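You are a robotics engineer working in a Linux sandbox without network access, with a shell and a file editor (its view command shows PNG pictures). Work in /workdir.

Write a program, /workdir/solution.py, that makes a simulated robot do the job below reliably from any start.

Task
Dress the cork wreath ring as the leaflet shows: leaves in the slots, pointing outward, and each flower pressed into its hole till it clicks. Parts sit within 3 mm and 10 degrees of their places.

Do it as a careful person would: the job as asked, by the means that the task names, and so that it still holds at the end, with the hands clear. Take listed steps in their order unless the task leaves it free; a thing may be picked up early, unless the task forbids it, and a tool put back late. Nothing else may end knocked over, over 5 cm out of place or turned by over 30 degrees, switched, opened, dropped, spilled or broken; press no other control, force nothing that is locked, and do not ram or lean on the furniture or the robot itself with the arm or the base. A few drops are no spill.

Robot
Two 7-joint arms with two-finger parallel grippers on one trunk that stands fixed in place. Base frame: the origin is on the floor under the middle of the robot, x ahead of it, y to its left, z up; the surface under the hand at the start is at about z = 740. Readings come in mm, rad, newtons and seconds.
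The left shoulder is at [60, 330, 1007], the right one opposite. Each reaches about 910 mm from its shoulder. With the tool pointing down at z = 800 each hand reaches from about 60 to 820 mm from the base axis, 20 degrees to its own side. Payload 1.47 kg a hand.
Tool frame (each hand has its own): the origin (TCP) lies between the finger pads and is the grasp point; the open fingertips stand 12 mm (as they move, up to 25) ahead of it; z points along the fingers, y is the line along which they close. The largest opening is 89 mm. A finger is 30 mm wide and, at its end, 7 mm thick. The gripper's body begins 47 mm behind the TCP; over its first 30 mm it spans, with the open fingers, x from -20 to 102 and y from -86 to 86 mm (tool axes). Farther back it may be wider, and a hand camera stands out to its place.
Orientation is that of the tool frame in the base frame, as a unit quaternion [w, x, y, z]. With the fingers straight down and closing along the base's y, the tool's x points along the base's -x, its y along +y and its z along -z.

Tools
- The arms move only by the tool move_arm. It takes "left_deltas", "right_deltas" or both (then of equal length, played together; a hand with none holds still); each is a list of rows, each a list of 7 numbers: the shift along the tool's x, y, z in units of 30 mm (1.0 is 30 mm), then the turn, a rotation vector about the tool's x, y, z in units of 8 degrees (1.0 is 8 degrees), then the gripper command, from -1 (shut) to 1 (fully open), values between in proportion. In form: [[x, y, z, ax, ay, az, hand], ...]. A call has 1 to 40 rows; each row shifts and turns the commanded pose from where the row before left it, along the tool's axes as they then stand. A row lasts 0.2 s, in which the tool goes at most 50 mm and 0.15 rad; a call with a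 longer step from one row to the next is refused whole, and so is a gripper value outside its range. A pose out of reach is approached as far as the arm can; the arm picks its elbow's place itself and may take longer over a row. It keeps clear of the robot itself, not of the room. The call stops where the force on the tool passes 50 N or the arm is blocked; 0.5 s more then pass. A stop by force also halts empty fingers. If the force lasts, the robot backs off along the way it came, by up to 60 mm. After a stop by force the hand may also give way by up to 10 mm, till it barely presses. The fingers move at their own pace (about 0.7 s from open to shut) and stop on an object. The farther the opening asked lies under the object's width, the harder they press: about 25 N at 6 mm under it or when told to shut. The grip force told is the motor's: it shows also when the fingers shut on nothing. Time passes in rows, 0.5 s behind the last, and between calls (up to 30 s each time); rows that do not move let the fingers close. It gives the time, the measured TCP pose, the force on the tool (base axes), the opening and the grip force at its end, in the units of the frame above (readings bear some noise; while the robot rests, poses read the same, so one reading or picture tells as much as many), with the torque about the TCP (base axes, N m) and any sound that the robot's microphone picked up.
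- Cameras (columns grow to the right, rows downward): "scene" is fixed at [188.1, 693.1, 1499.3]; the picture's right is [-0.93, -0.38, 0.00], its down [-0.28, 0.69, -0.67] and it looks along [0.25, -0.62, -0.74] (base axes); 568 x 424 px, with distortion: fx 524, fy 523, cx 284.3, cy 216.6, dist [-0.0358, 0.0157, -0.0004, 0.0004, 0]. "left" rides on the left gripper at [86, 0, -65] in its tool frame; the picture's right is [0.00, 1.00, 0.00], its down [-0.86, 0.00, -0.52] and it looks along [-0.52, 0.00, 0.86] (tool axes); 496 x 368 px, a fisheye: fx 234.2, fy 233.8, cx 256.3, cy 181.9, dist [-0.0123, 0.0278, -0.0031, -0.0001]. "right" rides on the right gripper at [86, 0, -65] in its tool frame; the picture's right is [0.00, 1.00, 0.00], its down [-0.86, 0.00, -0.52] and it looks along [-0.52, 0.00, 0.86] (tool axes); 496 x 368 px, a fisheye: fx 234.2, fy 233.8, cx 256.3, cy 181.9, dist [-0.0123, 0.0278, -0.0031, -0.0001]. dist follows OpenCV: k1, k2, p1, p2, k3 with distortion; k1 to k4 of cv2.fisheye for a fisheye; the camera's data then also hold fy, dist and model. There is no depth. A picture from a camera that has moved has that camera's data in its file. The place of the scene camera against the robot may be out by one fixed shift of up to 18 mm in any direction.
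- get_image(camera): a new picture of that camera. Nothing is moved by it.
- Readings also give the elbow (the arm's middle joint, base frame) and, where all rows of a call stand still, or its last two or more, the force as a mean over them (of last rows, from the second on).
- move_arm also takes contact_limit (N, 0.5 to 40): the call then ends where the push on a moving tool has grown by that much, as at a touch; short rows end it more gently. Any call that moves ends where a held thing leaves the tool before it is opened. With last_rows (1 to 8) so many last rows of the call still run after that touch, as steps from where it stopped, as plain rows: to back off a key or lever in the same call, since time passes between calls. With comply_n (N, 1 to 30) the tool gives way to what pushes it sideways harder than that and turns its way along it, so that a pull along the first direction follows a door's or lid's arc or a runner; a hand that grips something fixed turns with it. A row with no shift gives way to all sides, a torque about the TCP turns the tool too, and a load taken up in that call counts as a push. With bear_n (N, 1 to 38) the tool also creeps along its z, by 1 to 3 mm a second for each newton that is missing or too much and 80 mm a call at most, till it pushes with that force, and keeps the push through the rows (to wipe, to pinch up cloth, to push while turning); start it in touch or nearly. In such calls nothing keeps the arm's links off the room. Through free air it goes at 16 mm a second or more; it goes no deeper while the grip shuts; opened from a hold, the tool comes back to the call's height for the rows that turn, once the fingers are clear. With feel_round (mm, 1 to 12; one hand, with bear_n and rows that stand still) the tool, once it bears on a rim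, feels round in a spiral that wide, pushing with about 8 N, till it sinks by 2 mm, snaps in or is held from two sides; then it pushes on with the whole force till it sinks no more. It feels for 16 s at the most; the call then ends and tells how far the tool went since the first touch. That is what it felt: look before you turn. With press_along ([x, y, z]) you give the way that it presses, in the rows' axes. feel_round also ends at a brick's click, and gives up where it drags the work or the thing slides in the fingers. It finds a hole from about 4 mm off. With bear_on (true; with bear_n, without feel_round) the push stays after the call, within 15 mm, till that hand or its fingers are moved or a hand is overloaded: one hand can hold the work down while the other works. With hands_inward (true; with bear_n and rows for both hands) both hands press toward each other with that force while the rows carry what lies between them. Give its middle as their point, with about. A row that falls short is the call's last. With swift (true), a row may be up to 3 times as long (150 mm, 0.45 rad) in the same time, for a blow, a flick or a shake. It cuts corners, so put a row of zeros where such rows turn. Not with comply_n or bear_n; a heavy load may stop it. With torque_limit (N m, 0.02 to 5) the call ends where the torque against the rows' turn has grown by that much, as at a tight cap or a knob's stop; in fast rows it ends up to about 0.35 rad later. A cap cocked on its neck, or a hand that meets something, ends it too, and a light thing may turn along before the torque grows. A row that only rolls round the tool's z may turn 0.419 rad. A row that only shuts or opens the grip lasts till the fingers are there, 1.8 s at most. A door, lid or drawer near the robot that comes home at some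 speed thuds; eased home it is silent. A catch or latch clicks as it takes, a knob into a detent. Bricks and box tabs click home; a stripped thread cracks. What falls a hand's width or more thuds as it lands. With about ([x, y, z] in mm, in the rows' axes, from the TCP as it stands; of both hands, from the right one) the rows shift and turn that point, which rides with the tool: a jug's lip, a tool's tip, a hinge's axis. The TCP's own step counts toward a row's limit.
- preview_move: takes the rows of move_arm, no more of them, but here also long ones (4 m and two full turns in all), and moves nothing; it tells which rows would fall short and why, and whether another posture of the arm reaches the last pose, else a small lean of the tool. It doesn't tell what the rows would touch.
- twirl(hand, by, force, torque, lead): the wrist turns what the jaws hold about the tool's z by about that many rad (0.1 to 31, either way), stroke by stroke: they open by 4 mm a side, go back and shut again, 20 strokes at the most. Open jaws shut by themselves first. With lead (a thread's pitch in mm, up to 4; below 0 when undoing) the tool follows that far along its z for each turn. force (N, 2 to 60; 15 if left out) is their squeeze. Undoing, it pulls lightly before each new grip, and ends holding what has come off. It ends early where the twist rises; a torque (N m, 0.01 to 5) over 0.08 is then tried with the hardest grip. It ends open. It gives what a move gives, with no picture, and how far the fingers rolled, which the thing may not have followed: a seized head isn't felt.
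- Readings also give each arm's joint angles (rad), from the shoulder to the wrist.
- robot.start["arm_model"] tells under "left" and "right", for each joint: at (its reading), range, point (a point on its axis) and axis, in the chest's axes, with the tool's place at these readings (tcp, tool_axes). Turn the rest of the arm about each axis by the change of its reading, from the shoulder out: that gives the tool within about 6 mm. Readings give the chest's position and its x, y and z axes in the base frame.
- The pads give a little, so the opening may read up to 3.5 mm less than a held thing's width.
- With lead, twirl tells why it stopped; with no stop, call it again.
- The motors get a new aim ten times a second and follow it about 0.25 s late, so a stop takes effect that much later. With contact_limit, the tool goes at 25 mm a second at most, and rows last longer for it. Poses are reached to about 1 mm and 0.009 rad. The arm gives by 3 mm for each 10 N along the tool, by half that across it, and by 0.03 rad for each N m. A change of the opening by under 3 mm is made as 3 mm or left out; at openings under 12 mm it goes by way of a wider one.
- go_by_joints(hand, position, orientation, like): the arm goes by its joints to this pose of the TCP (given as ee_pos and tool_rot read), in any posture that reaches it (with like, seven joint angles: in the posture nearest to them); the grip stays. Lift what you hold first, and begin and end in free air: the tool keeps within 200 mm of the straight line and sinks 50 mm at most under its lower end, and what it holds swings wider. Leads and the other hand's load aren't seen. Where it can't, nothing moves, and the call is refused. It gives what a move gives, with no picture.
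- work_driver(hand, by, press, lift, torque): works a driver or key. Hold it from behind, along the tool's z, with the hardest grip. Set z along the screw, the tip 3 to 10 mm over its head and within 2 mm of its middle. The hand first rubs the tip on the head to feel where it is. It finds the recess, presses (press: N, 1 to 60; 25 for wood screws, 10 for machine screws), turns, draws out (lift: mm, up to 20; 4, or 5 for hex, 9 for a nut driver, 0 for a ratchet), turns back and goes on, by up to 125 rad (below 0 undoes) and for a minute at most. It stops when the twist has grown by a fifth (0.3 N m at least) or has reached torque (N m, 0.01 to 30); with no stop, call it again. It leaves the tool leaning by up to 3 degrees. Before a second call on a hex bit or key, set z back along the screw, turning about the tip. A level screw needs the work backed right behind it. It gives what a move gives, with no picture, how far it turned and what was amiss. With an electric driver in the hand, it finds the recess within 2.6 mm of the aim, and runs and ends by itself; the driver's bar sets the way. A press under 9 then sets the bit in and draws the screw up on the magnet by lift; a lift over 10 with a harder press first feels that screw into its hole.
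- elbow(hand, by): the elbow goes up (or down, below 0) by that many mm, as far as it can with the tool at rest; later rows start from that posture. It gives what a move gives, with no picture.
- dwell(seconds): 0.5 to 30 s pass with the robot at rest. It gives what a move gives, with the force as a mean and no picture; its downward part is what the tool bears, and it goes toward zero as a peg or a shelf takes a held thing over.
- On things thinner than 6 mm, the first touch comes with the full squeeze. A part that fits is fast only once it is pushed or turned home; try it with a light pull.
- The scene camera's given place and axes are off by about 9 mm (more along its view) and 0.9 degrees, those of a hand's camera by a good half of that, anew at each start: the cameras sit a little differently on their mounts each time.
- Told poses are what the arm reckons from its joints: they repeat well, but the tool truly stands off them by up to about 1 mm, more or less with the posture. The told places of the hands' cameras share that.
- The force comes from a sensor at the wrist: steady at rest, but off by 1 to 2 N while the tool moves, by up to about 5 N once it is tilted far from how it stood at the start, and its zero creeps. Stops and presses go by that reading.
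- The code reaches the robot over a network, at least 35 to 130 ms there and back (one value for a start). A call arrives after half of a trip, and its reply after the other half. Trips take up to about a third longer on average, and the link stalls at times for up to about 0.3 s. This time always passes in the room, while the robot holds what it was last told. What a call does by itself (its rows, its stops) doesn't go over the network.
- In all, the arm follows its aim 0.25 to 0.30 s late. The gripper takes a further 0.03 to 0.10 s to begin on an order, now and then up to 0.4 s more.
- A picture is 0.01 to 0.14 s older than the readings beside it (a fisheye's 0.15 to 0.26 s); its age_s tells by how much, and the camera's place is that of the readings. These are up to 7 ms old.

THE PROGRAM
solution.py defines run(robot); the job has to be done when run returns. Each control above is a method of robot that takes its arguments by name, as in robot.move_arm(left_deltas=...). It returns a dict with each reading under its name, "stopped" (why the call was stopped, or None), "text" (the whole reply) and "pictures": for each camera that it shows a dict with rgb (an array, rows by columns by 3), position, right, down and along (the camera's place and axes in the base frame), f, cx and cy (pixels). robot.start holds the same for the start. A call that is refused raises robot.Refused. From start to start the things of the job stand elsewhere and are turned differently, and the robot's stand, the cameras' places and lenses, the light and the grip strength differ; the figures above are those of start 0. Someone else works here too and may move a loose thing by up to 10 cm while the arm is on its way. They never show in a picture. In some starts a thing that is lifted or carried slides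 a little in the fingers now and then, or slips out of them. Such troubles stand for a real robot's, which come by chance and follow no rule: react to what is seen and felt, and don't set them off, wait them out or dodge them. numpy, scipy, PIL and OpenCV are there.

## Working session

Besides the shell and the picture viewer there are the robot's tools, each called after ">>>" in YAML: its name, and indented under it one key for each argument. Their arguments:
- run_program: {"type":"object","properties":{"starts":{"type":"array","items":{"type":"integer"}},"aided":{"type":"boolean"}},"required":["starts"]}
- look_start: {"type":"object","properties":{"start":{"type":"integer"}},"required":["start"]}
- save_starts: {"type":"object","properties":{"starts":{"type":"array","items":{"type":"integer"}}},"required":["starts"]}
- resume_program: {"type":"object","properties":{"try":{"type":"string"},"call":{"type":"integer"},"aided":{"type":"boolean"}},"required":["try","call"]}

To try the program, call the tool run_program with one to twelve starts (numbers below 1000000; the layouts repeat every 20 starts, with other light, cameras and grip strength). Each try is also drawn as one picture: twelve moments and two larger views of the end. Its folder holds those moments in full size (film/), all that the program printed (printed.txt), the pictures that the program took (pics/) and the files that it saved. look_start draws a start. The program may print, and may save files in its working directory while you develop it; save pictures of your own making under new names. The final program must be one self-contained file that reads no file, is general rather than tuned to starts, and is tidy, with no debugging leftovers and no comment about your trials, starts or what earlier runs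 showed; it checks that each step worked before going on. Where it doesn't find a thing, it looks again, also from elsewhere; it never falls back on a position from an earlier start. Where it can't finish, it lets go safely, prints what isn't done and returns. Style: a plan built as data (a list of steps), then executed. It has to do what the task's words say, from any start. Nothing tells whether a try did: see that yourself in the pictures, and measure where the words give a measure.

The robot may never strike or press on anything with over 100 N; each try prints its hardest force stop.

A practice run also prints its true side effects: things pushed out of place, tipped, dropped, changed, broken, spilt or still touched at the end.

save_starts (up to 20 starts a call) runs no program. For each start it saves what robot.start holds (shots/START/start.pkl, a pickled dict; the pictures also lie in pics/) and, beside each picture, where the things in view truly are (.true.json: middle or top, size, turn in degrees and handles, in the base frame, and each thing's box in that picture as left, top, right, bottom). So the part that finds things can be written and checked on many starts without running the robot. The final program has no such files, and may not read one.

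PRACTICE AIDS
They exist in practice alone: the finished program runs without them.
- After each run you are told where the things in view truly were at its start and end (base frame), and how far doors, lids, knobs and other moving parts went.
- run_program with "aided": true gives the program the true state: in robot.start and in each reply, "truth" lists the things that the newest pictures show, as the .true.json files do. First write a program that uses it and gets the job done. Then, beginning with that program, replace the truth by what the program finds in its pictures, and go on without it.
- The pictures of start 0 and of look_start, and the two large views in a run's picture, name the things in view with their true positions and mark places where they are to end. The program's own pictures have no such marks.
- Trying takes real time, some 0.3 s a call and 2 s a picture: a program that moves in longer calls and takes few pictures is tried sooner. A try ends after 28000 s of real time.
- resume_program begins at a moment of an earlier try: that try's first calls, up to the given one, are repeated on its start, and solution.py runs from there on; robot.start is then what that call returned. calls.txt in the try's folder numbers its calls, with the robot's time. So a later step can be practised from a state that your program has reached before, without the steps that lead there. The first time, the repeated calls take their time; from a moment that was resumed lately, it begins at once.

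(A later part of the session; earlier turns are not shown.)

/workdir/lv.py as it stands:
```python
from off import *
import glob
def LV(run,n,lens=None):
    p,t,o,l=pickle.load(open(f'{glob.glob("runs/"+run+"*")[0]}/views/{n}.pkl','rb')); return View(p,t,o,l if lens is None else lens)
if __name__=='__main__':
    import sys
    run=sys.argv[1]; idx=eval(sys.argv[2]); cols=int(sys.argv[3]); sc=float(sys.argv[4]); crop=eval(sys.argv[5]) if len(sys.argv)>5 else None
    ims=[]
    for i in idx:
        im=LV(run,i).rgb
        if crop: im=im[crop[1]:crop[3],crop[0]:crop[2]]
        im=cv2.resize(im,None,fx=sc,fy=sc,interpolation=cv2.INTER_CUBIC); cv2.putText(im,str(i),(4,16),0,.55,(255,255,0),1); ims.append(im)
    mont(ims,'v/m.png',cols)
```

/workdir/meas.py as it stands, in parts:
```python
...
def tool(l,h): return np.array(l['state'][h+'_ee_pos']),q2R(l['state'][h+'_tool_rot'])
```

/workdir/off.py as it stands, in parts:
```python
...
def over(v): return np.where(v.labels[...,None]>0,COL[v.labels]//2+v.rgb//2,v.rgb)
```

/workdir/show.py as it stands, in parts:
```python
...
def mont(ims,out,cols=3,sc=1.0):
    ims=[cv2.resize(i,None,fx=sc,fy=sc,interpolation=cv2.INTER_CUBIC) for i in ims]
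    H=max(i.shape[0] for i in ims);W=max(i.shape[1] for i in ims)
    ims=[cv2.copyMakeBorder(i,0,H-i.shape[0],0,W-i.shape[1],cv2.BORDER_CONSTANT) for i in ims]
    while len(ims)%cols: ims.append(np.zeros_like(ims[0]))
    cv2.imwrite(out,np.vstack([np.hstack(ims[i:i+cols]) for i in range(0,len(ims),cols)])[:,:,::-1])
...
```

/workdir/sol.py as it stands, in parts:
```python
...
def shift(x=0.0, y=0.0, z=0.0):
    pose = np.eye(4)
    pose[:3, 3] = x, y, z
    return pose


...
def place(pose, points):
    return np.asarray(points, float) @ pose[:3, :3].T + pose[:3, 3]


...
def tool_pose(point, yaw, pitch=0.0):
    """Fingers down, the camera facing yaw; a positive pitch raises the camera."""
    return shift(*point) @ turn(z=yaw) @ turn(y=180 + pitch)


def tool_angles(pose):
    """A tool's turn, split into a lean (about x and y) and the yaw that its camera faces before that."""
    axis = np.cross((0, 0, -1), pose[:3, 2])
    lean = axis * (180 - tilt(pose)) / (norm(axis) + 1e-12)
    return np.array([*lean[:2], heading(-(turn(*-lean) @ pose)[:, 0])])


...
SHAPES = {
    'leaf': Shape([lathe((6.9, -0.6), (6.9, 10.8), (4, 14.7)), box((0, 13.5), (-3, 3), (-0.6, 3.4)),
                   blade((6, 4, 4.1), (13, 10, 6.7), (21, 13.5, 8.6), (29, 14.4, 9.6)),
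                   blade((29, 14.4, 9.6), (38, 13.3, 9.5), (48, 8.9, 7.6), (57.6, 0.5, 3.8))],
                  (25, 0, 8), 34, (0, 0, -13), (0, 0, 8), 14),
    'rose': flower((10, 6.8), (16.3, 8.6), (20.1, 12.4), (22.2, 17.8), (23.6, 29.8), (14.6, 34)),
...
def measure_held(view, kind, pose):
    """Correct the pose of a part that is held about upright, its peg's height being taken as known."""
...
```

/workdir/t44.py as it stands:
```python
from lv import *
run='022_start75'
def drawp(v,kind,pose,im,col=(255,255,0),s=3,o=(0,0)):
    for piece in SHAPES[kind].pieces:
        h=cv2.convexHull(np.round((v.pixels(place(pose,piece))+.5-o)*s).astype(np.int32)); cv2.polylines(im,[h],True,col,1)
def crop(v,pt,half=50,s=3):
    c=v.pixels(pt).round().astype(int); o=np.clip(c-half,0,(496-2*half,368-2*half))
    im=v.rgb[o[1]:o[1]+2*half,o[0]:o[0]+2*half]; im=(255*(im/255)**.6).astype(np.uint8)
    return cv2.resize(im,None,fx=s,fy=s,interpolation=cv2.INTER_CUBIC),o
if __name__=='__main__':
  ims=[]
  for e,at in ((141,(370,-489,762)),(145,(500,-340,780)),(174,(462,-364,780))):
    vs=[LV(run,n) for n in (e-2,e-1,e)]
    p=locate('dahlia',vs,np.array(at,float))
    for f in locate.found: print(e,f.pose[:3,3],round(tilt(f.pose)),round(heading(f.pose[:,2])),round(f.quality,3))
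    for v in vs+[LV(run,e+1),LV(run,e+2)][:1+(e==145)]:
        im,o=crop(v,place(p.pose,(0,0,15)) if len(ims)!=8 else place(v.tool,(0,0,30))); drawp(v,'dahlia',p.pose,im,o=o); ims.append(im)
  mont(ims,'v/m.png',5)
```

View /workdir/v/m.png

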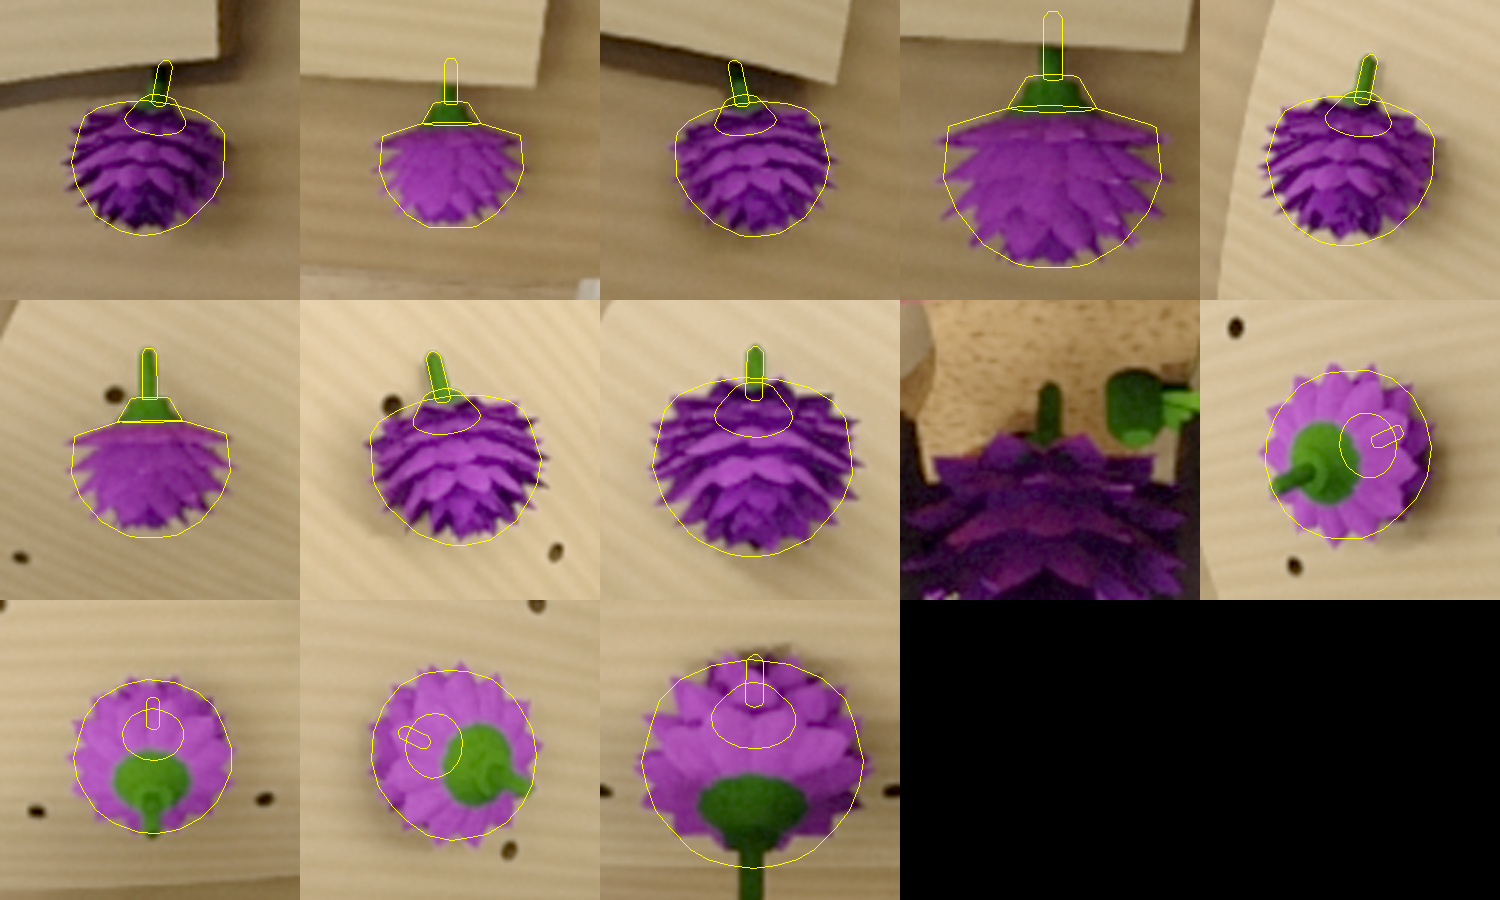

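```bash
cd /workdir; cat > t45.py <<'E'
from t44 import *
ims=[]
held=inv(tool_pose(SHAPES['dahlia'].hold,0,-18)@shift(2,0,-17))
for n in (138,147,152,153,159):
    v=LV(run,n); pose=v.tool@held
    im,o=crop(v,place(v.tool,(0,0,25)),74,2); a=im.copy(); drawp(v,'dahlia',pose,a,(0,255,255),2,o)
    m=measure_held(v,'dahlia',pose); 
    if m is not None: drawp(v,'dahlia',m,a,(255,255,0),2,o)
    lab=cv2.resize(over(v)[o[1]:o[1]+148,o[0]:o[0]+148],None,fx=2,fy=2,interpolation=0)
    ims.append((im,a,lab)); print(n,v.tool[:3,3],tool_angles(v.tool),v.opening)
mont([i[k] for k in range(3) for i in ims],'v/m.png',5)
E
python3 t45.py; sed -n '/^9[0-9][0-9] /p' runs/022_start75/calls.txt | awk '$2>1298 && $2<1325' ; awk '$2>1298 && $2<1325' runs/022_start75/calls.txt | tr '\n' ';'
for f in runs/0{17,19,20,22}*/log.txt; do awk -v f=$f '/ part /{k=$4; t=$8} / grip /{g=1} / held /{ if(g&&k!="leaf"){x=$4; sub(/\[/,"",x); if (x>3.5||x<-3.5) print f,$2,k,t,$4,$5,$8}; g=0}' $f; done
```

```text
138 [416.4 -10.4 841.1] [ -19.9     7.31 -109.97] 44.5
147 [ 431.9 -121.6  827. ] [ 15.11   9.54 122.25] 43.9
152 [ 443.4 -139.7  829.6] [ 18.51  11.94 122.54] 43.9
153 [ 446.  -142.7  838.2] [ 19.22  12.66 122.95] 43.9
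159 [ 462.4 -167.5  838.6] [ 20.99  13.81 122.67] 43.9
859 1299.0 s move_arm;860 1299.1 s get_image;861 1301.9 s move_arm;862 1303.6 s move_arm;863 1305.2 s move_arm;864 1306.6 s move_arm;865 1307.4 s move_arm;866 1308.3 s elbow;867 1310.0 s move_arm;868 1310.9 s elbow;869 1312.5 s move_arm;870 1313.4 s elbow;871 1315.0 s move_arm;872 1315.9 s elbow;873 1317.4 s go_by_joints;874 1318.6 s move_arm;875 1321.8 s move_arm;876 1321.8 s get_image;877 1323.3 s move_arm;runs/017_start1/log.txt p84 rose 0.04 [-2.3 0.8 3.0
runs/017_start1/log.txt p90 rose 0.13 [-2.3 0.0 1.0
runs/017_start1/log.txt p109 poppy 0.03 [-0.0 -0.1 3.0
runs/017_start1/log.txt p115 poppy 0.06 [-1.0 -0.7 2.0
runs/017_start1/log.txt p121 poppy 0.06 [-1.1 -0.3 1.0
runs/017_start1/log.txt p131 dahlia 0.01 [-1.8 0.6 2.0
runs/017_start1/log.txt p137 dahlia 0.00 [-0.8 -0.6 3.0
runs/017_start1/log.txt p143 dahlia 0.02 [-1.2 -1.3 3.0
runs/017_start10/log.txt p91 rose 0.05 [-1.5 0.6 2.0
runs/017_start10/log.txt p103 rose 0.02 [-0.1 0.0 1.0
runs/017_start10/log.txt p112 poppy 0.03 [-0.6 1.7 2.0
runs/017_start10/log.txt p118 poppy 0.01 [-1.1 -0.7 1.0
runs/017_start10/log.txt p151 dahlia 0.01 [-2.5 0.7 1.0
runs/017_start11/log.txt p100 rose 0.07 [-0.7 -1.1 1.0
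runs/017_start11/log.txt p112 rose 54.14 [-0.3 0.8 -2.0
runs/017_start11/log.txt p150 poppy 55.23 [-0.5 0.0 0.0
runs/017_start11/log.txt p180 dahlia 54.39 [-0.9 1.2 2.0
runs/017_start13/log.txt p87 rose 0.02 [-1.6 -0.4 2.0
runs/017_start13/log.txt p93 rose 0.02 [-0.8 0.0 1.0
runs/017_start13/log.txt p99 rose 0.04 [-1.0 0.0 1.0
runs/017_start13/log.txt p108 poppy 0.04 [-0.4 -0.2 1.0
runs/017_start13/log.txt p114 poppy 53.89 [-1.8 0.4 3.0
runs/017_start13/log.txt p120 poppy 0.02 [-0.1 -0.5 1.0
runs/017_start13/log.txt p129 dahlia 0.01 [9.0 -0.4 2.0
runs/017_start13/log.txt p142 dahlia 0.01 [-0.4 -0.8 1.0
runs/017_start18/log.txt p98 rose 54.51 [-2.0 -0.5 1.0
runs/017_start18/log.txt p119 poppy 0.05 [-0.6 0.2 0.0
runs/017_start18/log.txt p128 dahlia 0.02 [-1.0 0.5 2.0
runs/017_start18/log.txt p134 dahlia 0.01 [-1.1 -0.5 3.0
runs/017_start18/log.txt p141 dahlia 0.01 [-1.2 -0.8 3.0
runs/017_start19/log.txt p86 rose 0.05 [-1.1 0.9 3.0
runs/017_start19/log.txt p94 rose 0.08 [-0.7 -0.4 1.0
runs/017_start19/log.txt p100 rose 0.05 [-1.2 -0.9 2.0
runs/017_start19/log.txt p109 poppy 0.02 [-0.7 0.4 2.0
runs/017_start19/log.txt p115 poppy 0.04 [-0.1 0.8 1.0
runs/017_start19/log.txt p123 poppy 0.03 [-1.6 0.6 1.0
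runs/017_start19/log.txt p132 dahlia 0.00 [-0.3 0.3 2.0
runs/017_start19/log.txt p139 dahlia 0.01 [-0.5 0.8 4.0
runs/017_start19/log.txt p145 dahlia 0.01 [-0.6 0.0 2.0
runs/017_start3/log.txt p133 rose 0.05 [-0.4 0.0 2.0
runs/017_start3/log.txt p139 rose 0.09 [-1.1 0.1 1.0
runs/017_start3/log.txt p164 rose 54.93 [-1.5 -0.4 -1.0
runs/017_start3/log.txt p178 poppy 0.01 put the did
runs/017_start3/log.txt p279 poppy 54.88 [-1.8 0.3 0.0
runs/017_start3/log.txt p299 dahlia 0.01 [-1.2 2.5 2.0
runs/017_start4/log.txt p78 rose 0.03 [-1.6 -0.4 1.0
runs/017_start4/log.txt p84 rose 0.04 [-0.1 0.0 2.0
runs/017_start4/log.txt p100 poppy 0.08 [-0.6 -0.2 2.0
runs/017_start4/log.txt p106 poppy 0.06 [-1.3 -0.4 2.0
runs/017_start4/log.txt p127 poppy 54.26 [4.9 0.2 1.0
runs/017_start4/log.txt p142 dahlia 0.01 [-0.5 0.5 3.0
runs/017_start4/log.txt p148 dahlia 0.00 [-1.4 0.2 5.0
runs/017_start4/log.txt p154 dahlia 0.01 [-0.0 -0.2 3.0
runs/017_start5/log.txt p96 rose 54.15 [-2.8 0.7 1.0
runs/017_start5/log.txt p111 poppy 0.04 [-0.8 0.1 1.0
runs/017_start5/log.txt p117 poppy 54.30 [-0.3 1.1 2.0
runs/017_start5/log.txt p126 dahlia 0.02 [-0.5 -0.5 3.0
runs/017_start5/log.txt p132 dahlia 0.01 [-0.6 0.5 2.0
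runs/017_start5/log.txt p138 dahlia 0.02 [-0.7 0.0 1.0
runs/017_start6/log.txt p82 rose 0.01 [-1.8 0.3 3.0
runs/017_start6/log.txt p88 rose 0.03 [-0.8 0.6 3.0
runs/017_start6/log.txt p103 poppy 0.03 [-1.5 0.4 2.0
runs/017_start6/log.txt p109 poppy 0.03 [-0.8 0.6 3.0
runs/017_start6/log.txt p115 poppy 0.06 [-1.9 -0.3 2.0
runs/017_start6/log.txt p134 dahlia 0.00 [-1.5 -1.0 2.0
runs/017_start6/log.txt p140 dahlia 0.01 [-2.1 0.1 3.0
runs/017_start7/log.txt p83 rose 0.05 [-1.3 0.1 2.0
runs/017_start7/log.txt p89 rose 0.04 [-0.1 0.9 1.0
runs/017_start7/log.txt p95 rose 0.04 [-2.1 -0.7 3.0
runs/017_start7/log.txt p104 poppy 0.03 [-1.7 -0.8 1.0
runs/017_start7/log.txt p131 dahlia 0.01 [-0.9 -1.7 4.0
runs/017_start7/log.txt p137 dahlia 0.01 [-0.0 -1.3 4.0
runs/017_start9/log.txt p111 poppy 0.04 [-0.9 1.9 3.0
runs/017_start9/log.txt p117 poppy 0.07 [-0.3 -0.7 2.0
runs/019_start20/log.txt p87 rose 0.01 [-0.9 1.0 2.0
runs/019_start20/log.txt p92 rose 0.04 [-1.0 0.5 2.0
runs/019_start20/log.txt p101 rose 54.08 [-0.5 0.4 1.0
runs/019_start20/log.txt p116 poppy 0.04 [-0.2 0.8 1.0
runs/019_start20/log.txt p138 dahlia 0.00 [-0.6 0.1 3.0
runs/019_start20/log.txt p148 dahlia 0.01 [-1.4 0.8 1.0
runs/019_start21/log.txt p90 rose 0.06 [-1.6 0.6 2.0
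runs/019_start21/log.txt p95 rose 0.17 [-1.7 0.4 1.0
runs/019_start21/log.txt p104 rose 54.51 [-1.0 1.2 1.0
runs/019_start21/log.txt p112 poppy 0.03 [-1.1 -0.6 1.0
runs/019_start21/log.txt p117 poppy 0.02 [-1.3 -0.1 2.0
runs/019_start21/log.txt p122 poppy 0.08 [-1.6 -0.6 1.0
runs/019_start21/log.txt p130 dahlia 0.01 [-0.6 1.1 2.0
runs/019_start21/log.txt p136 dahlia 0.01 [-1.5 -0.4 4.0
runs/019_start21/log.txt p141 dahlia 0.01 [-0.9 0.0 2.0
runs/019_start22/log.txt p87 rose 0.03 [-0.1 -1.1 2.0
runs/019_start22/log.txt p100 poppy 0.05 [-1.1 -1.3 1.0
runs/019_start22/log.txt p110 poppy 0.07 [-1.3 -0.4 2.0
runs/019_start22/log.txt p118 dahlia 0.00 [-2.3 0.2 4.0
runs/019_start22/log.txt p123 dahlia 0.01 [-0.3 0.6 2.0
runs/019_start23/log.txt p93 rose 0.02 [-0.7 -0.5 2.0
runs/019_start23/log.txt p98 rose 0.04 [-1.6 -0.8 1.0
runs/019_start23/log.txt p103 rose 0.05 [-1.9 -0.1 2.0
runs/019_start23/log.txt p111 poppy 0.07 [-1.6 -0.5 1.0
runs/019_start23/log.txt p116 poppy 0.02 [-1.0 -0.1 1.0
runs/019_start23/log.txt p121 poppy 54.28 [3.7 -0.4 -3.0
runs/019_start23/log.txt p130 dahlia 0.00 [-1.2 0.6 3.0
runs/019_start23/log.txt p159 dahlia 54.89 [-0.8 0.6 1.0
runs/019_start28/log.txt p86 rose 0.02 [-1.3 1.1 2.0
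runs/019_start28/log.txt p91 rose 0.03 [-0.4 -0.4 2.0
runs/019_start28/log.txt p104 poppy 0.05 [-1.4 0.5 1.0
runs/019_start28/log.txt p114 poppy 0.04 [-2.3 0.2 3.0
runs/019_start28/log.txt p127 dahlia 0.01 [-1.4 0.3 4.0
runs/019_start28/log.txt p132 dahlia 0.02 [-3.1 -0.3 5.0
runs/019_start30/log.txt p77 rose 0.04 [-0.5 -1.6 1.0
runs/019_start30/log.txt p88 rose 0.02 [-0.4 1.2 2.0
runs/019_start30/log.txt p97 poppy 0.04 [-1.5 0.4 2.0
runs/019_start30/log.txt p102 poppy 0.02 [-0.1 -0.4 2.0
runs/019_start30/log.txt p157 dahlia 0.01 [-0.6 0.6 2.0
runs/019_start31/log.txt p86 rose 0.02 [-1.1 2.0 1.0
runs/019_start31/log.txt p91 rose 0.06 [-3.1 0.6 2.0
runs/019_start31/log.txt p96 rose 53.88 [-3.3 -1.2 -0.0
runs/019_start31/log.txt p104 poppy 0.06 [-1.3 -0.4 2.0
runs/019_start31/log.txt p136 poppy 54.14 [-1.0 1.1 2.0
runs/019_start31/log.txt p148 dahlia 0.02 [-1.1 0.9 3.0
runs/019_start31/log.txt p153 dahlia 0.02 [-2.5 0.1 2.0
runs/019_start31/log.txt p162 dahlia 54.90 [-1.5 0.5 3.0
runs/019_start32/log.txt p81 rose 0.02 [-0.9 0.3 2.0
runs/019_start32/log.txt p91 rose 0.05 [-0.1 0.8 1.0
runs/019_start32/log.txt p108 poppy 0.02 [-0.2 0.5 1.0
runs/019_start32/log.txt p121 dahlia 0.01 [-1.0 -0.2 1.0
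runs/019_start32/log.txt p126 dahlia 0.01 [-0.8 -0.4 3.0
runs/019_start32/log.txt p131 dahlia 0.01 [-1.6 -0.4 1.0
runs/019_start34/log.txt p125 rose 0.02 [-0.3 0.2 2.0
runs/019_start34/log.txt p131 rose 0.04 [-0.6 1.6 3.0
runs/019_start34/log.txt p136 rose 0.05 [-0.1 -0.1 2.0
runs/019_start34/log.txt p176 rose 53.92 [-2.6 -1.0 1.0
runs/019_start34/log.txt p195 rose 54.11 [-2.6 -0.9 1.0
runs/019_start34/log.txt p213 poppy 0.03 [-1.4 -1.3 -0.0
runs/019_start34/log.txt p218 poppy 0.05 [-1.7 0.8 1.0
runs/019_start34/log.txt p226 dahlia 0.00 [-0.2 -0.1 3.0
runs/019_start34/log.txt p231 dahlia 0.02 [-0.6 -0.7 2.0
runs/019_start34/log.txt p236 dahlia 0.01 [-1.2 0.9 -6.0
runs/019_start35/log.txt p85 rose 0.04 [-0.9 0.1 2.0
runs/019_start35/log.txt p91 rose 0.01 [-0.1 -0.2 1.0
runs/019_start35/log.txt p97 rose 0.03 [-1.2 -0.3 2.0
runs/019_start35/log.txt p105 poppy 0.02 [-0.1 0.9 1.0
runs/019_start35/log.txt p115 poppy 0.03 [-0.9 1.2 2.0
runs/019_start35/log.txt p131 dahlia 0.01 [-1.1 -0.1 3.0
runs/019_start36/log.txt p78 rose 0.05 [-0.6 -0.3 2.0
runs/019_start36/log.txt p93 rose 54.22 [-1.8 -0.4 2.0
runs/019_start36/log.txt p102 rose 54.05 [-1.4 0.5 1.0
runs/019_start36/log.txt p115 poppy 0.06 [-0.1 0.2 2.0
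runs/019_start36/log.txt p120 poppy 0.03 [-0.2 -0.3 1.0
runs/019_start36/log.txt p134 dahlia 0.01 [-1.1 -0.1 4.0
runs/019_start37/log.txt p117 rose 54.16 [-0.4 -0.8 1.0
runs/019_start37/log.txt p272 dahlia 0.01 [-0.3 0.2 3.0
runs/019_start37/log.txt p277 dahlia 0.02 [-1.6 0.2 2.0
runs/020_start30/log.txt p97 rose 0.03 [-0.2 0.2 1.0
runs/020_start30/log.txt p105 poppy 0.01 [-1.0 0.2 2.0
runs/020_start30/log.txt p110 poppy 0.05 [-0.5 -0.8 1.0
runs/020_start30/log.txt p131 dahlia 0.03 [-1.0 -0.1 2.0
runs/020_start30/log.txt p141 dahlia 0.01 [-1.0 -1.4 2.0
runs/020_start34/log.txt p83 rose 0.04 [-1.2 -0.4 2.0
runs/020_start34/log.txt p88 rose 0.02 [-0.6 2.0 2.0
runs/020_start34/log.txt p101 poppy 0.07 [-0.1 0.0 2.0
runs/020_start34/log.txt p106 poppy 0.01 [-2.4 0.3 3.0
runs/020_start34/log.txt p111 poppy 0.03 [-1.5 1.4 2.0
runs/020_start34/log.txt p129 dahlia 0.01 [-2.2 0.8 2.0
runs/020_start37/log.txt p116 rose 53.95 [-1.0 -1.2 1.0
runs/020_start37/log.txt p139 poppy 54.12 [-1.7 1.1 3.0
runs/020_start37/log.txt p148 poppy 54.02 [-0.3 1.4 2.0
runs/020_start37/log.txt p162 dahlia 0.01 [-0.0 0.4 3.0
runs/020_start37/log.txt p167 dahlia 0.02 [-1.5 1.3 4.0
runs/020_start42/log.txt p83 rose 0.01 [-1.3 -0.2 1.0
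runs/020_start42/log.txt p88 rose 0.04 [-1.4 -1.6 -1.0
runs/020_start42/log.txt p93 rose 0.04 [-0.6 -1.0 2.0
runs/020_start42/log.txt p101 poppy 0.01 [-0.7 0.1 2.0
runs/020_start42/log.txt p120 dahlia 0.00 [-1.7 0.5 4.0
runs/020_start42/log.txt p125 dahlia 0.01 [-0.4 0.3 2.0
runs/020_start42/log.txt p130 dahlia 0.01 [-1.9 -0.4 1.0
runs/020_start44/log.txt p90 rose 0.02 [-1.0 -0.3 1.0
runs/020_start44/log.txt p98 poppy 0.03 [-1.8 -1.3 2.0
runs/020_start44/log.txt p103 poppy 54.13 [-1.4 0.3 3.0
runs/020_start44/log.txt p108 poppy 0.04 [-0.7 0.2 2.0
runs/020_start44/log.txt p120 dahlia 0.01 [-1.0 0.6 2.0
runs/020_start44/log.txt p149 dahlia 54.20 [-0.3 -0.1 2.0
runs/020_start45/log.txt p79 rose 0.01 [-1.5 -0.1 2.0
runs/020_start45/log.txt p93 rose 54.34 [-2.7 -0.6 -0.0
runs/020_start45/log.txt p101 poppy 0.06 [-1.1 -0.4 1.0
runs/020_start45/log.txt p106 poppy 54.17 [-2.1 0.2 2.0
runs/020_start45/log.txt p142 poppy 54.44 [-1.6 -0.4 1.0
runs/020_start45/log.txt p151 dahlia 0.01 [-1.2 -0.5 3.0
runs/020_start45/log.txt p156 dahlia 0.01 [-0.7 -0.5 1.0
runs/020_start45/log.txt p161 dahlia 0.02 [-1.9 -0.3 2.0
runs/020_start46/log.txt p86 rose 0.01 [-0.8 0.3 3.0
runs/020_start46/log.txt p91 rose 0.04 [-0.6 0.7 2.0
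runs/020_start46/log.txt p111 rose 54.21 [-1.1 -2.8 4.0
runs/020_start46/log.txt p119 poppy 0.04 [-0.7 0.6 2.0
runs/020_start46/log.txt p124 poppy 0.03 [-0.6 0.2 2.0
runs/020_start46/log.txt p129 poppy 0.03 [-1.5 0.2 2.0
runs/020_start46/log.txt p147 dahlia 0.02 [-0.3 0.4 2.0
runs/020_start46/log.txt p152 dahlia 0.01 [-1.1 0.1 1.0
runs/020_start50/log.txt p80 rose 0.06 [-0.4 -1.3 2.0
runs/020_start50/log.txt p91 rose 0.04 [-0.4 0.3 1.0
runs/020_start50/log.txt p99 poppy 0.03 [-2.7 0.5 2.0
runs/020_start50/log.txt p104 poppy 0.04 [-0.2 0.0 3.0
runs/020_start50/log.txt p132 dahlia 0.02 [-0.2 -0.5 3.0
runs/020_start51/log.txt p162 rose 0.01 [-2.4 -0.6 2.0
runs/020_start51/log.txt p167 rose 0.06 [-0.1 -0.1 1.0
runs/020_start51/log.txt p172 rose 53.83 [-1.9 -0.2 1.0
runs/020_start51/log.txt p190 poppy 0.00 [-1.9 -0.4 2.0
runs/020_start51/log.txt p202 dahlia 0.01 [-1.1 0.5 4.0
runs/020_start51/log.txt p207 dahlia 0.01 [-0.2 -0.2 4.0
runs/020_start54/log.txt p95 rose 0.02 [-0.3 -0.5 2.0
runs/020_start54/log.txt p126 dahlia 0.00 [-0.0 -0.1 4.0
runs/020_start54/log.txt p131 dahlia 0.01 [-0.2 1.2 3.0
runs/020_start56/log.txt p82 rose 0.06 [-0.1 -1.0 2.0
runs/020_start56/log.txt p121 poppy 0.05 [-1.0 1.1 1.0
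runs/020_start56/log.txt p126 poppy 0.01 [-1.6 0.3 1.0
runs/020_start56/log.txt p134 dahlia 0.01 [-1.3 0.0 2.0
runs/020_start56/log.txt p139 dahlia 0.02 [-2.3 -1.3 4.0
runs/020_start56/log.txt p148 dahlia 55.00 [-1.9 1.6 1.0
runs/020_start57/log.txt p92 rose 0.08 [-0.6 -0.3 2.0
runs/020_start57/log.txt p120 poppy 54.35 [-1.3 1.1 2.0
runs/020_start57/log.txt p130 poppy 54.29 [-0.6 0.9 3.0
runs/020_start57/log.txt p138 dahlia 0.01 [-0.6 -1.3 2.0
runs/020_start57/log.txt p143 dahlia 0.02 [-0.5 0.8 3.0
runs/020_start57/log.txt p148 dahlia 0.00 [-0.0 0.0 3.0
runs/022_start60/log.txt p89 rose 0.03 [-1.4 0.8 3.0
runs/022_start60/log.txt p104 rose 53.99 [-3.4 -0.5 2.0
runs/022_start60/log.txt p119 poppy 54.18 [-1.1 1.1 1.0
runs/022_start61/log.txt p87 rose 0.10 [-0.1 -0.8 1.0
runs/022_start61/log.txt p97 rose 54.13 [-2.9 -0.5 1.0
runs/022_start61/log.txt p110 poppy 0.03 [-0.2 0.9 1.0
runs/022_start61/log.txt p115 poppy 0.03 [-1.0 0.6 1.0
runs/022_start61/log.txt p123 dahlia 0.01 [-0.4 -0.5 2.0
runs/022_start61/log.txt p128 dahlia 0.00 [-0.3 -0.5 4.0
runs/022_start61/log.txt p133 dahlia 0.00 [-0.1 0.3 1.0
runs/022_start63/log.txt p109 rose 0.05 [-1.2 0.1 2.0
runs/022_start63/log.txt p114 rose 0.08 [-1.8 -0.3 2.0
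runs/022_start63/log.txt p119 rose 0.04 [-1.6 -0.8 1.0
runs/022_start63/log.txt p128 poppy 0.06 [-1.3 0.2 2.0
runs/022_start63/log.txt p133 poppy 0.02 [-1.3 -0.9 2.0
runs/022_start63/log.txt p153 dahlia 0.01 [-1.5 0.6 2.0
runs/022_start67/log.txt p120 rose 0.03 [-1.5 0.6 2.0
runs/022_start67/log.txt p128 poppy 0.02 [-0.2 -0.5 0.0
runs/022_start67/log.txt p133 poppy 0.03 [-1.3 -0.6 1.0
runs/022_start67/log.txt p148 dahlia 0.02 [-0.4 -0.4 1.0
runs/022_start67/log.txt p154 dahlia 0.01 [-1.5 0.3 2.0
runs/022_start67/log.txt p159 dahlia 0.00 [-0.9 -0.4 3.0
runs/022_start68/log.txt p82 rose 0.06 [-0.9 0.5 2.0
runs/022_start68/log.txt p92 rose 0.04 [-0.1 0.2 1.0
runs/022_start68/log.txt p100 poppy 0.05 [-0.2 0.2 1.0
runs/022_start68/log.txt p112 poppy 0.03 [-1.2 0.1 2.0
runs/022_start68/log.txt p131 dahlia 0.02 [-1.5 -0.8 3.0
runs/022_start69/log.txt p92 rose 0.03 [-1.6 0.8 1.0
runs/022_start69/log.txt p100 poppy 0.03 [-0.5 -0.7 1.0
runs/022_start69/log.txt p105 poppy 0.04 [-0.3 1.4 2.0
runs/022_start69/log.txt p118 dahlia 0.00 [-0.5 -0.5 1.0
runs/022_start69/log.txt p128 dahlia 0.01 [-0.2 0.6 3.0
runs/022_start71/log.txt p82 rose 0.02 [-2.5 0.5 1.0
runs/022_start71/log.txt p87 rose 0.04 [-2.3 -0.7 1.0
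runs/022_start71/log.txt p92 rose 54.02 [-3.3 -0.4 0.0
runs/022_start71/log.txt p100 poppy 0.08 [-0.5 -1.3 1.0
runs/022_start71/log.txt p105 poppy 0.06 [-2.5 -0.4 2.0
runs/022_start71/log.txt p110 poppy 0.04 [-2.4 0.5 3.0
runs/022_start71/log.txt p122 dahlia 0.03 [-1.2 0.7 4.0
runs/022_start71/log.txt p127 dahlia 0.01 [-1.8 -0.8 2.0
runs/022_start71/log.txt p136 dahlia 54.52 [-2.4 1.3 2.0
runs/022_start72/log.txt p77 rose 0.02 [-0.7 -0.7 2.0
runs/022_start72/log.txt p82 rose 0.04 [-0.0 0.6 3.0
runs/022_start72/log.txt p87 rose 0.03 [-0.2 0.4 3.0
runs/022_start72/log.txt p95 poppy 0.02 [-0.7 -0.4 2.0
runs/022_start72/log.txt p113 dahlia 0.01 [-0.9 -1.7 4.0
runs/022_start73/log.txt p83 rose 0.04 [-0.9 -0.2 2.0
runs/022_start73/log.txt p88 rose 0.03 [-1.5 -0.7 2.0
runs/022_start73/log.txt p93 rose 0.02 [-0.2 -0.4 1.0
runs/022_start73/log.txt p101 poppy 0.04 [-0.3 0.8 2.0
runs/022_start73/log.txt p109 poppy 0.05 [-2.5 -0.2 2.0
runs/022_start73/log.txt p118 poppy 54.22 [-2.2 0.2 1.0
runs/022_start73/log.txt p126 dahlia 0.00 [-1.1 0.2 1.0
runs/022_start73/log.txt p131 dahlia 0.02 [-1.7 -0.1 3.0
runs/022_start73/log.txt p136 dahlia 0.01 [-0.7 1.4 2.0
runs/022_start75/log.txt p98 rose 0.04 [-1.2 0.5 2.0
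runs/022_start75/log.txt p117 poppy 0.06 [-0.3 1.5 3.0
runs/022_start75/log.txt p128 dahlia 0.01 [-0.4 -0.1 2.0
runs/022_start75/log.txt p133 dahlia 0.00 [-0.5 1.2 3.0
runs/022_start78/log.txt p87 rose 0.05 [-0.2 0.2 1.0
runs/022_start78/log.txt p115 poppy 0.04 [-0.2 0.6 0.0
runs/022_start78/log.txt p123 dahlia 0.01 [-0.6 0.3 2.0
runs/022_start78/log.txt p134 dahlia 0.01 [-0.4 -0.4 2.0
runs/022_start79/log.txt p93 rose 0.06 [-0.8 0.5 3.0
runs/022_start79/log.txt p98 rose 0.04 [-1.5 -0.1 2.0
runs/022_start79/log.txt p106 poppy 0.03 [-0.4 1.1 2.0
runs/022_start79/log.txt p111 poppy 0.06 [-0.7 0.2 2.0
runs/022_start79/log.txt p125 dahlia 0.01 [-0.2 0.2 4.0
runs/022_start79/log.txt p136 dahlia 0.02 [-1.7 -0.2 4.0
```

View /workdir/v/m.png

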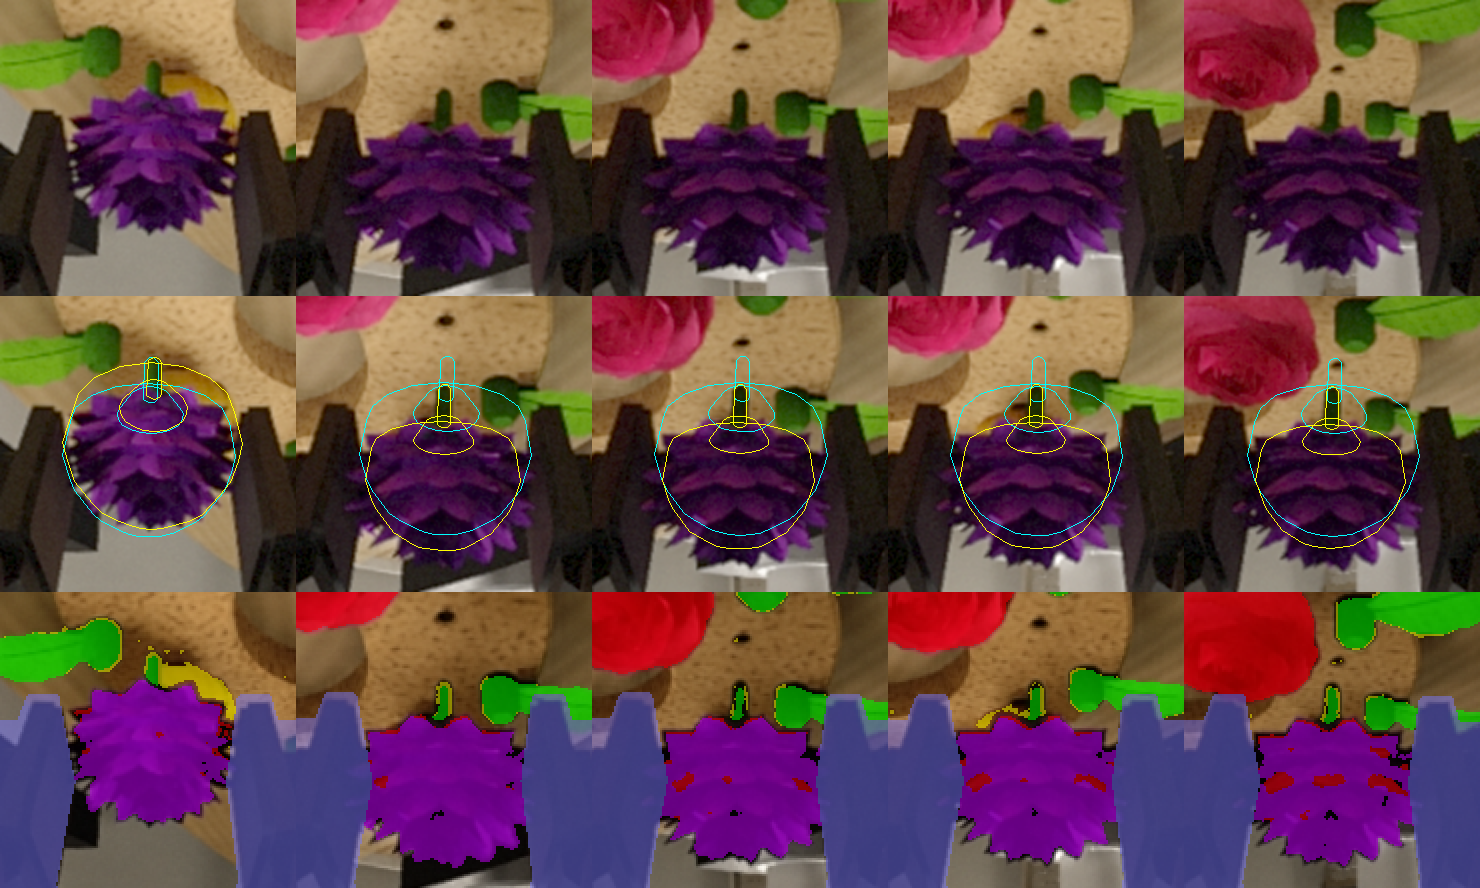

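```bash
cd /workdir; ls; wc -l src/*.py; cat build.py; cat src/a_base.py
```

```text
__pycache__
build.py
cal0.py
close.pkl
fits.pkl
kin.py
lens.pkl
lib0.py
lv.py
meas.py
mont.py
off.py
pics
runs
shots
show.py
sol.py
sol_old.py
solution.py
src
start0
stats.py
sub.py
t1.py
t10.py
t11.py
t12.py
t13.py
t14.py
t15.py
t16.py
t17.py
t18.py
t19.py
t2.py
t20.py
t21.py
t22.py
t23.py
t24.py
t25.py
t26.py
t27.py
t28.py
t29.py
t3.py
t30.py
t31.py
t32.py
t33.py
t34.py
t35.py
t36.py
t37.py
t38.py
t39.py
t4.py
t40.py
t41.py
t42.py
t43.py
t44.py
t45.py
t5.py
t6.py
t7.py
t8.py
t9.py
tail1.py
tail2.py
tail3.py
tail4.py
truth.py
v
vis0.py
  148 src/a_base.py
  274 src/b_view.py
  205 src/c_parts.py
  202 src/d_arm.py
  165 src/e_site.py
  169 src/f_job.py
  384 src/g_job.py
   28 src/z_dev.py
 1575 total
import glob,sys
src=''.join(open(f).read() for f in sorted(glob.glob('/workdir/src/[a-y]_*.py')))
open('/workdir/sol.py','w').write(src+"\ndef note(*a): print(*a)\n")
open('/workdir/solution.py','w').write(src+open('/workdir/src/z_dev.py').read()+(open(sys.argv[1]).read() if len(sys.argv)>1 else ''))
"""Dress the cork wreath: leaves into its slots, then roses, poppies and dahlias into its holes.

Lengths are in mm and angles in degrees; a pose is a 4 x 4 matrix in the base frame.
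"""
import re
from collections import namedtuple
from dataclasses import dataclass
from functools import lru_cache
from itertools import chain, cycle, product

import cv2
import numpy as np
from numpy.linalg import inv, norm
from scipy.optimize import least_squares
from scipy.spatial.transform import Rotation

# ---------------------------------------------------------------- the things

TABLE, BOARD_TOP, RING_TOP = 740.0, 758.0, 764.0
BOARD_HALVES = ((124.0, 111.5), (111.0, 111.0))
RING_INNER, RING_OUTER, HOLE_RADIUS, SLOT_RADIUS = 67.0, 128.0, 96.3, 114.4

# Places on the ring: radius, and angle anticlockwise from the bow.
PLACES = {f'slot {k + 1}': (SLOT_RADIUS, 54 + 36 * k) for k in range(8)}
PLACES.update({f'hole {k}': (HOLE_RADIUS, 36 * k) for k in range(1, 10)})

# The leaflet: its steps in order, and where each kind of part goes.
LEAFLET = (('leaf', [f'slot {k}' for k in range(1, 9)]),
           ('rose', ['hole 1', 'hole 5', 'hole 9']),
           ('poppy', ['hole 2', 'hole 4', 'hole 7']),
           ('dahlia', ['hole 3', 'hole 6', 'hole 8']))


class Trouble(Exception):
    """A step did not work out."""


# ---------------------------------------------------------------- geometry

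def shift(x=0.0, y=0.0, z=0.0):
    pose = np.eye(4)
    pose[:3, 3] = x, y, z
    return pose


def turn(x=0.0, y=0.0, z=0.0):
    """The pose that turns by a rotation vector."""
    pose = np.eye(4)
    pose[:3, :3] = cv2.Rodrigues(np.radians([x, y, z]))[0]
    return pose


def nudge(six):
    return shift(*six[:3]) @ turn(*six[3:6])


def rotation_vector(pose):
    return np.degrees(Rotation.from_matrix(pose[:3, :3]).as_rotvec())


def place(pose, points):
    return np.asarray(points, float) @ pose[:3, :3].T + pose[:3, 3]


def heading(vector):
    return np.degrees(np.arctan2(vector[1], vector[0]))


def tilt(pose):
    return np.degrees(np.arccos(np.clip(pose[2, 2], -1, 1)))


def wrap(angle):
    return (angle + 180) % 360 - 180


def compass(angles):
    angles = np.radians(angles)
    return np.stack([np.cos(angles), np.sin(angles)], -1)


def tool_pose(point, yaw, pitch=0.0):
    """Fingers down, the camera facing yaw; a positive pitch raises the camera."""
    return shift(*point) @ turn(z=yaw) @ turn(y=180 + pitch)


def tool_angles(pose):
    """A tool's turn, split into a lean (about x and y) and the yaw that its camera faces before that."""
    axis = np.cross((0, 0, -1), pose[:3, 2])
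    lean = axis * (180 - tilt(pose)) / (norm(axis) + 1e-12)
    return np.array([*lean[:2], heading(-(turn(*-lean) @ pose)[:, 0])])


def box(xs, ys, zs, step=1000.0):
    """A lattice of points that fills a box."""
    axes = [np.linspace(a, b, 2 + int(abs(b - a) / step)) for a, b in (xs, ys, zs)]
    return np.array(list(product(*axes)))


def lathe(*profile):
    """Points on a body of revolution, from (radius, height) pairs."""
    circle = compass(np.arange(0, 360, 20))
    return np.vstack([np.c_[r * circle, np.full(len(circle), z)] for r, z in profile])


def blade(*sections):
    """Points on a stretch of blade, from (x, half width, height) triples."""
    return np.array([p for x, w, z in sections for p in ((x, 0, z - w / 10), (x, w, z), (x, -w, z))])


# A part's origin lies where it meets the ring, z up; a leaf points along its x.
# pieces: convex pieces of its outline; size: its radius round its middle; peg: the tip that
# goes into the ring; hold: the point that the fingers take; width: their opening then.
Shape = namedtuple('Shape', 'pieces middle size peg hold width')


def flower(*head):
    stalk = [lathe((5.5, 0), (9, 6)), lathe((1, -14), (2, -12.5), (2, 0))]
    return Shape([lathe(*head)] + stalk, (0, 0, 21), 24, (0, 0, -14), (0, 0, 23), 44)


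SHAPES = {
    'leaf': Shape([lathe((6.9, -0.6), (6.9, 10.8), (4, 14.7)), box((0, 13.5), (-3, 3), (-0.6, 3.4)),
                   blade((6, 4, 4.1), (13, 10, 6.7), (21, 13.5, 8.6), (29, 14.4, 9.6)),
                   blade((29, 14.4, 9.6), (38, 13.3, 9.5), (48, 8.9, 7.6), (57.6, 0.5, 3.8))],
                  (25, 0, 8), 34, (0, 0, -13), (0, 0, 8), 14),
    'rose': flower((10, 6.8), (16.3, 8.6), (20.1, 12.4), (22.2, 17.8), (23.6, 29.8), (14.6, 34)),
    'poppy': flower((11, 7), (17.2, 8.7), (21.2, 14), (22.8, 23), (24, 32), (20, 35)),
    'dahlia': flower((10, 6.6), (21.1, 10.2), (22, 20.4), (19.4, 26.9), (13.9, 33.7), (7.6, 37.5)),
}


def fingertip(opening):
    """How far the fingertips stand ahead of the TCP."""
    return np.interp(opening, (0, 13, 30, 46, 55, 70, 89), (24.6, 25.5, 25.1, 23.6, 22.3, 19, 12.7))


def finger_pieces(opening, step=1000.0):
    tip, half = fingertip(opening), opening / 2
    one = [box((-15.5, 15.5), (half, half + 7), (tip - 10, tip), step),
           box((-15.5, 15.5), (half, half + 13.5), (tip - 41, tip - 10), step),
           np.vstack([box((-15, 15), (half - 2, half + 21), (tip - 52, tip - 38), 2 * step),
                      box((-15, 15), (half + 10, half + 52), (-60, tip - 67), 2 * step)])]
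    return one + [piece * (1, -1, 1) for piece in one]


HAND_BODY = np.vstack([box((-27, 27), (-55, 55), (-90, -47), 14), box((-58, -30), (-17, 17), (-122, -80), 14),
                       box((60, 112), (-15, 15), (-100, -50), 14), box((-50, 50), (-55, 55), (-300, -130), 40)])
```

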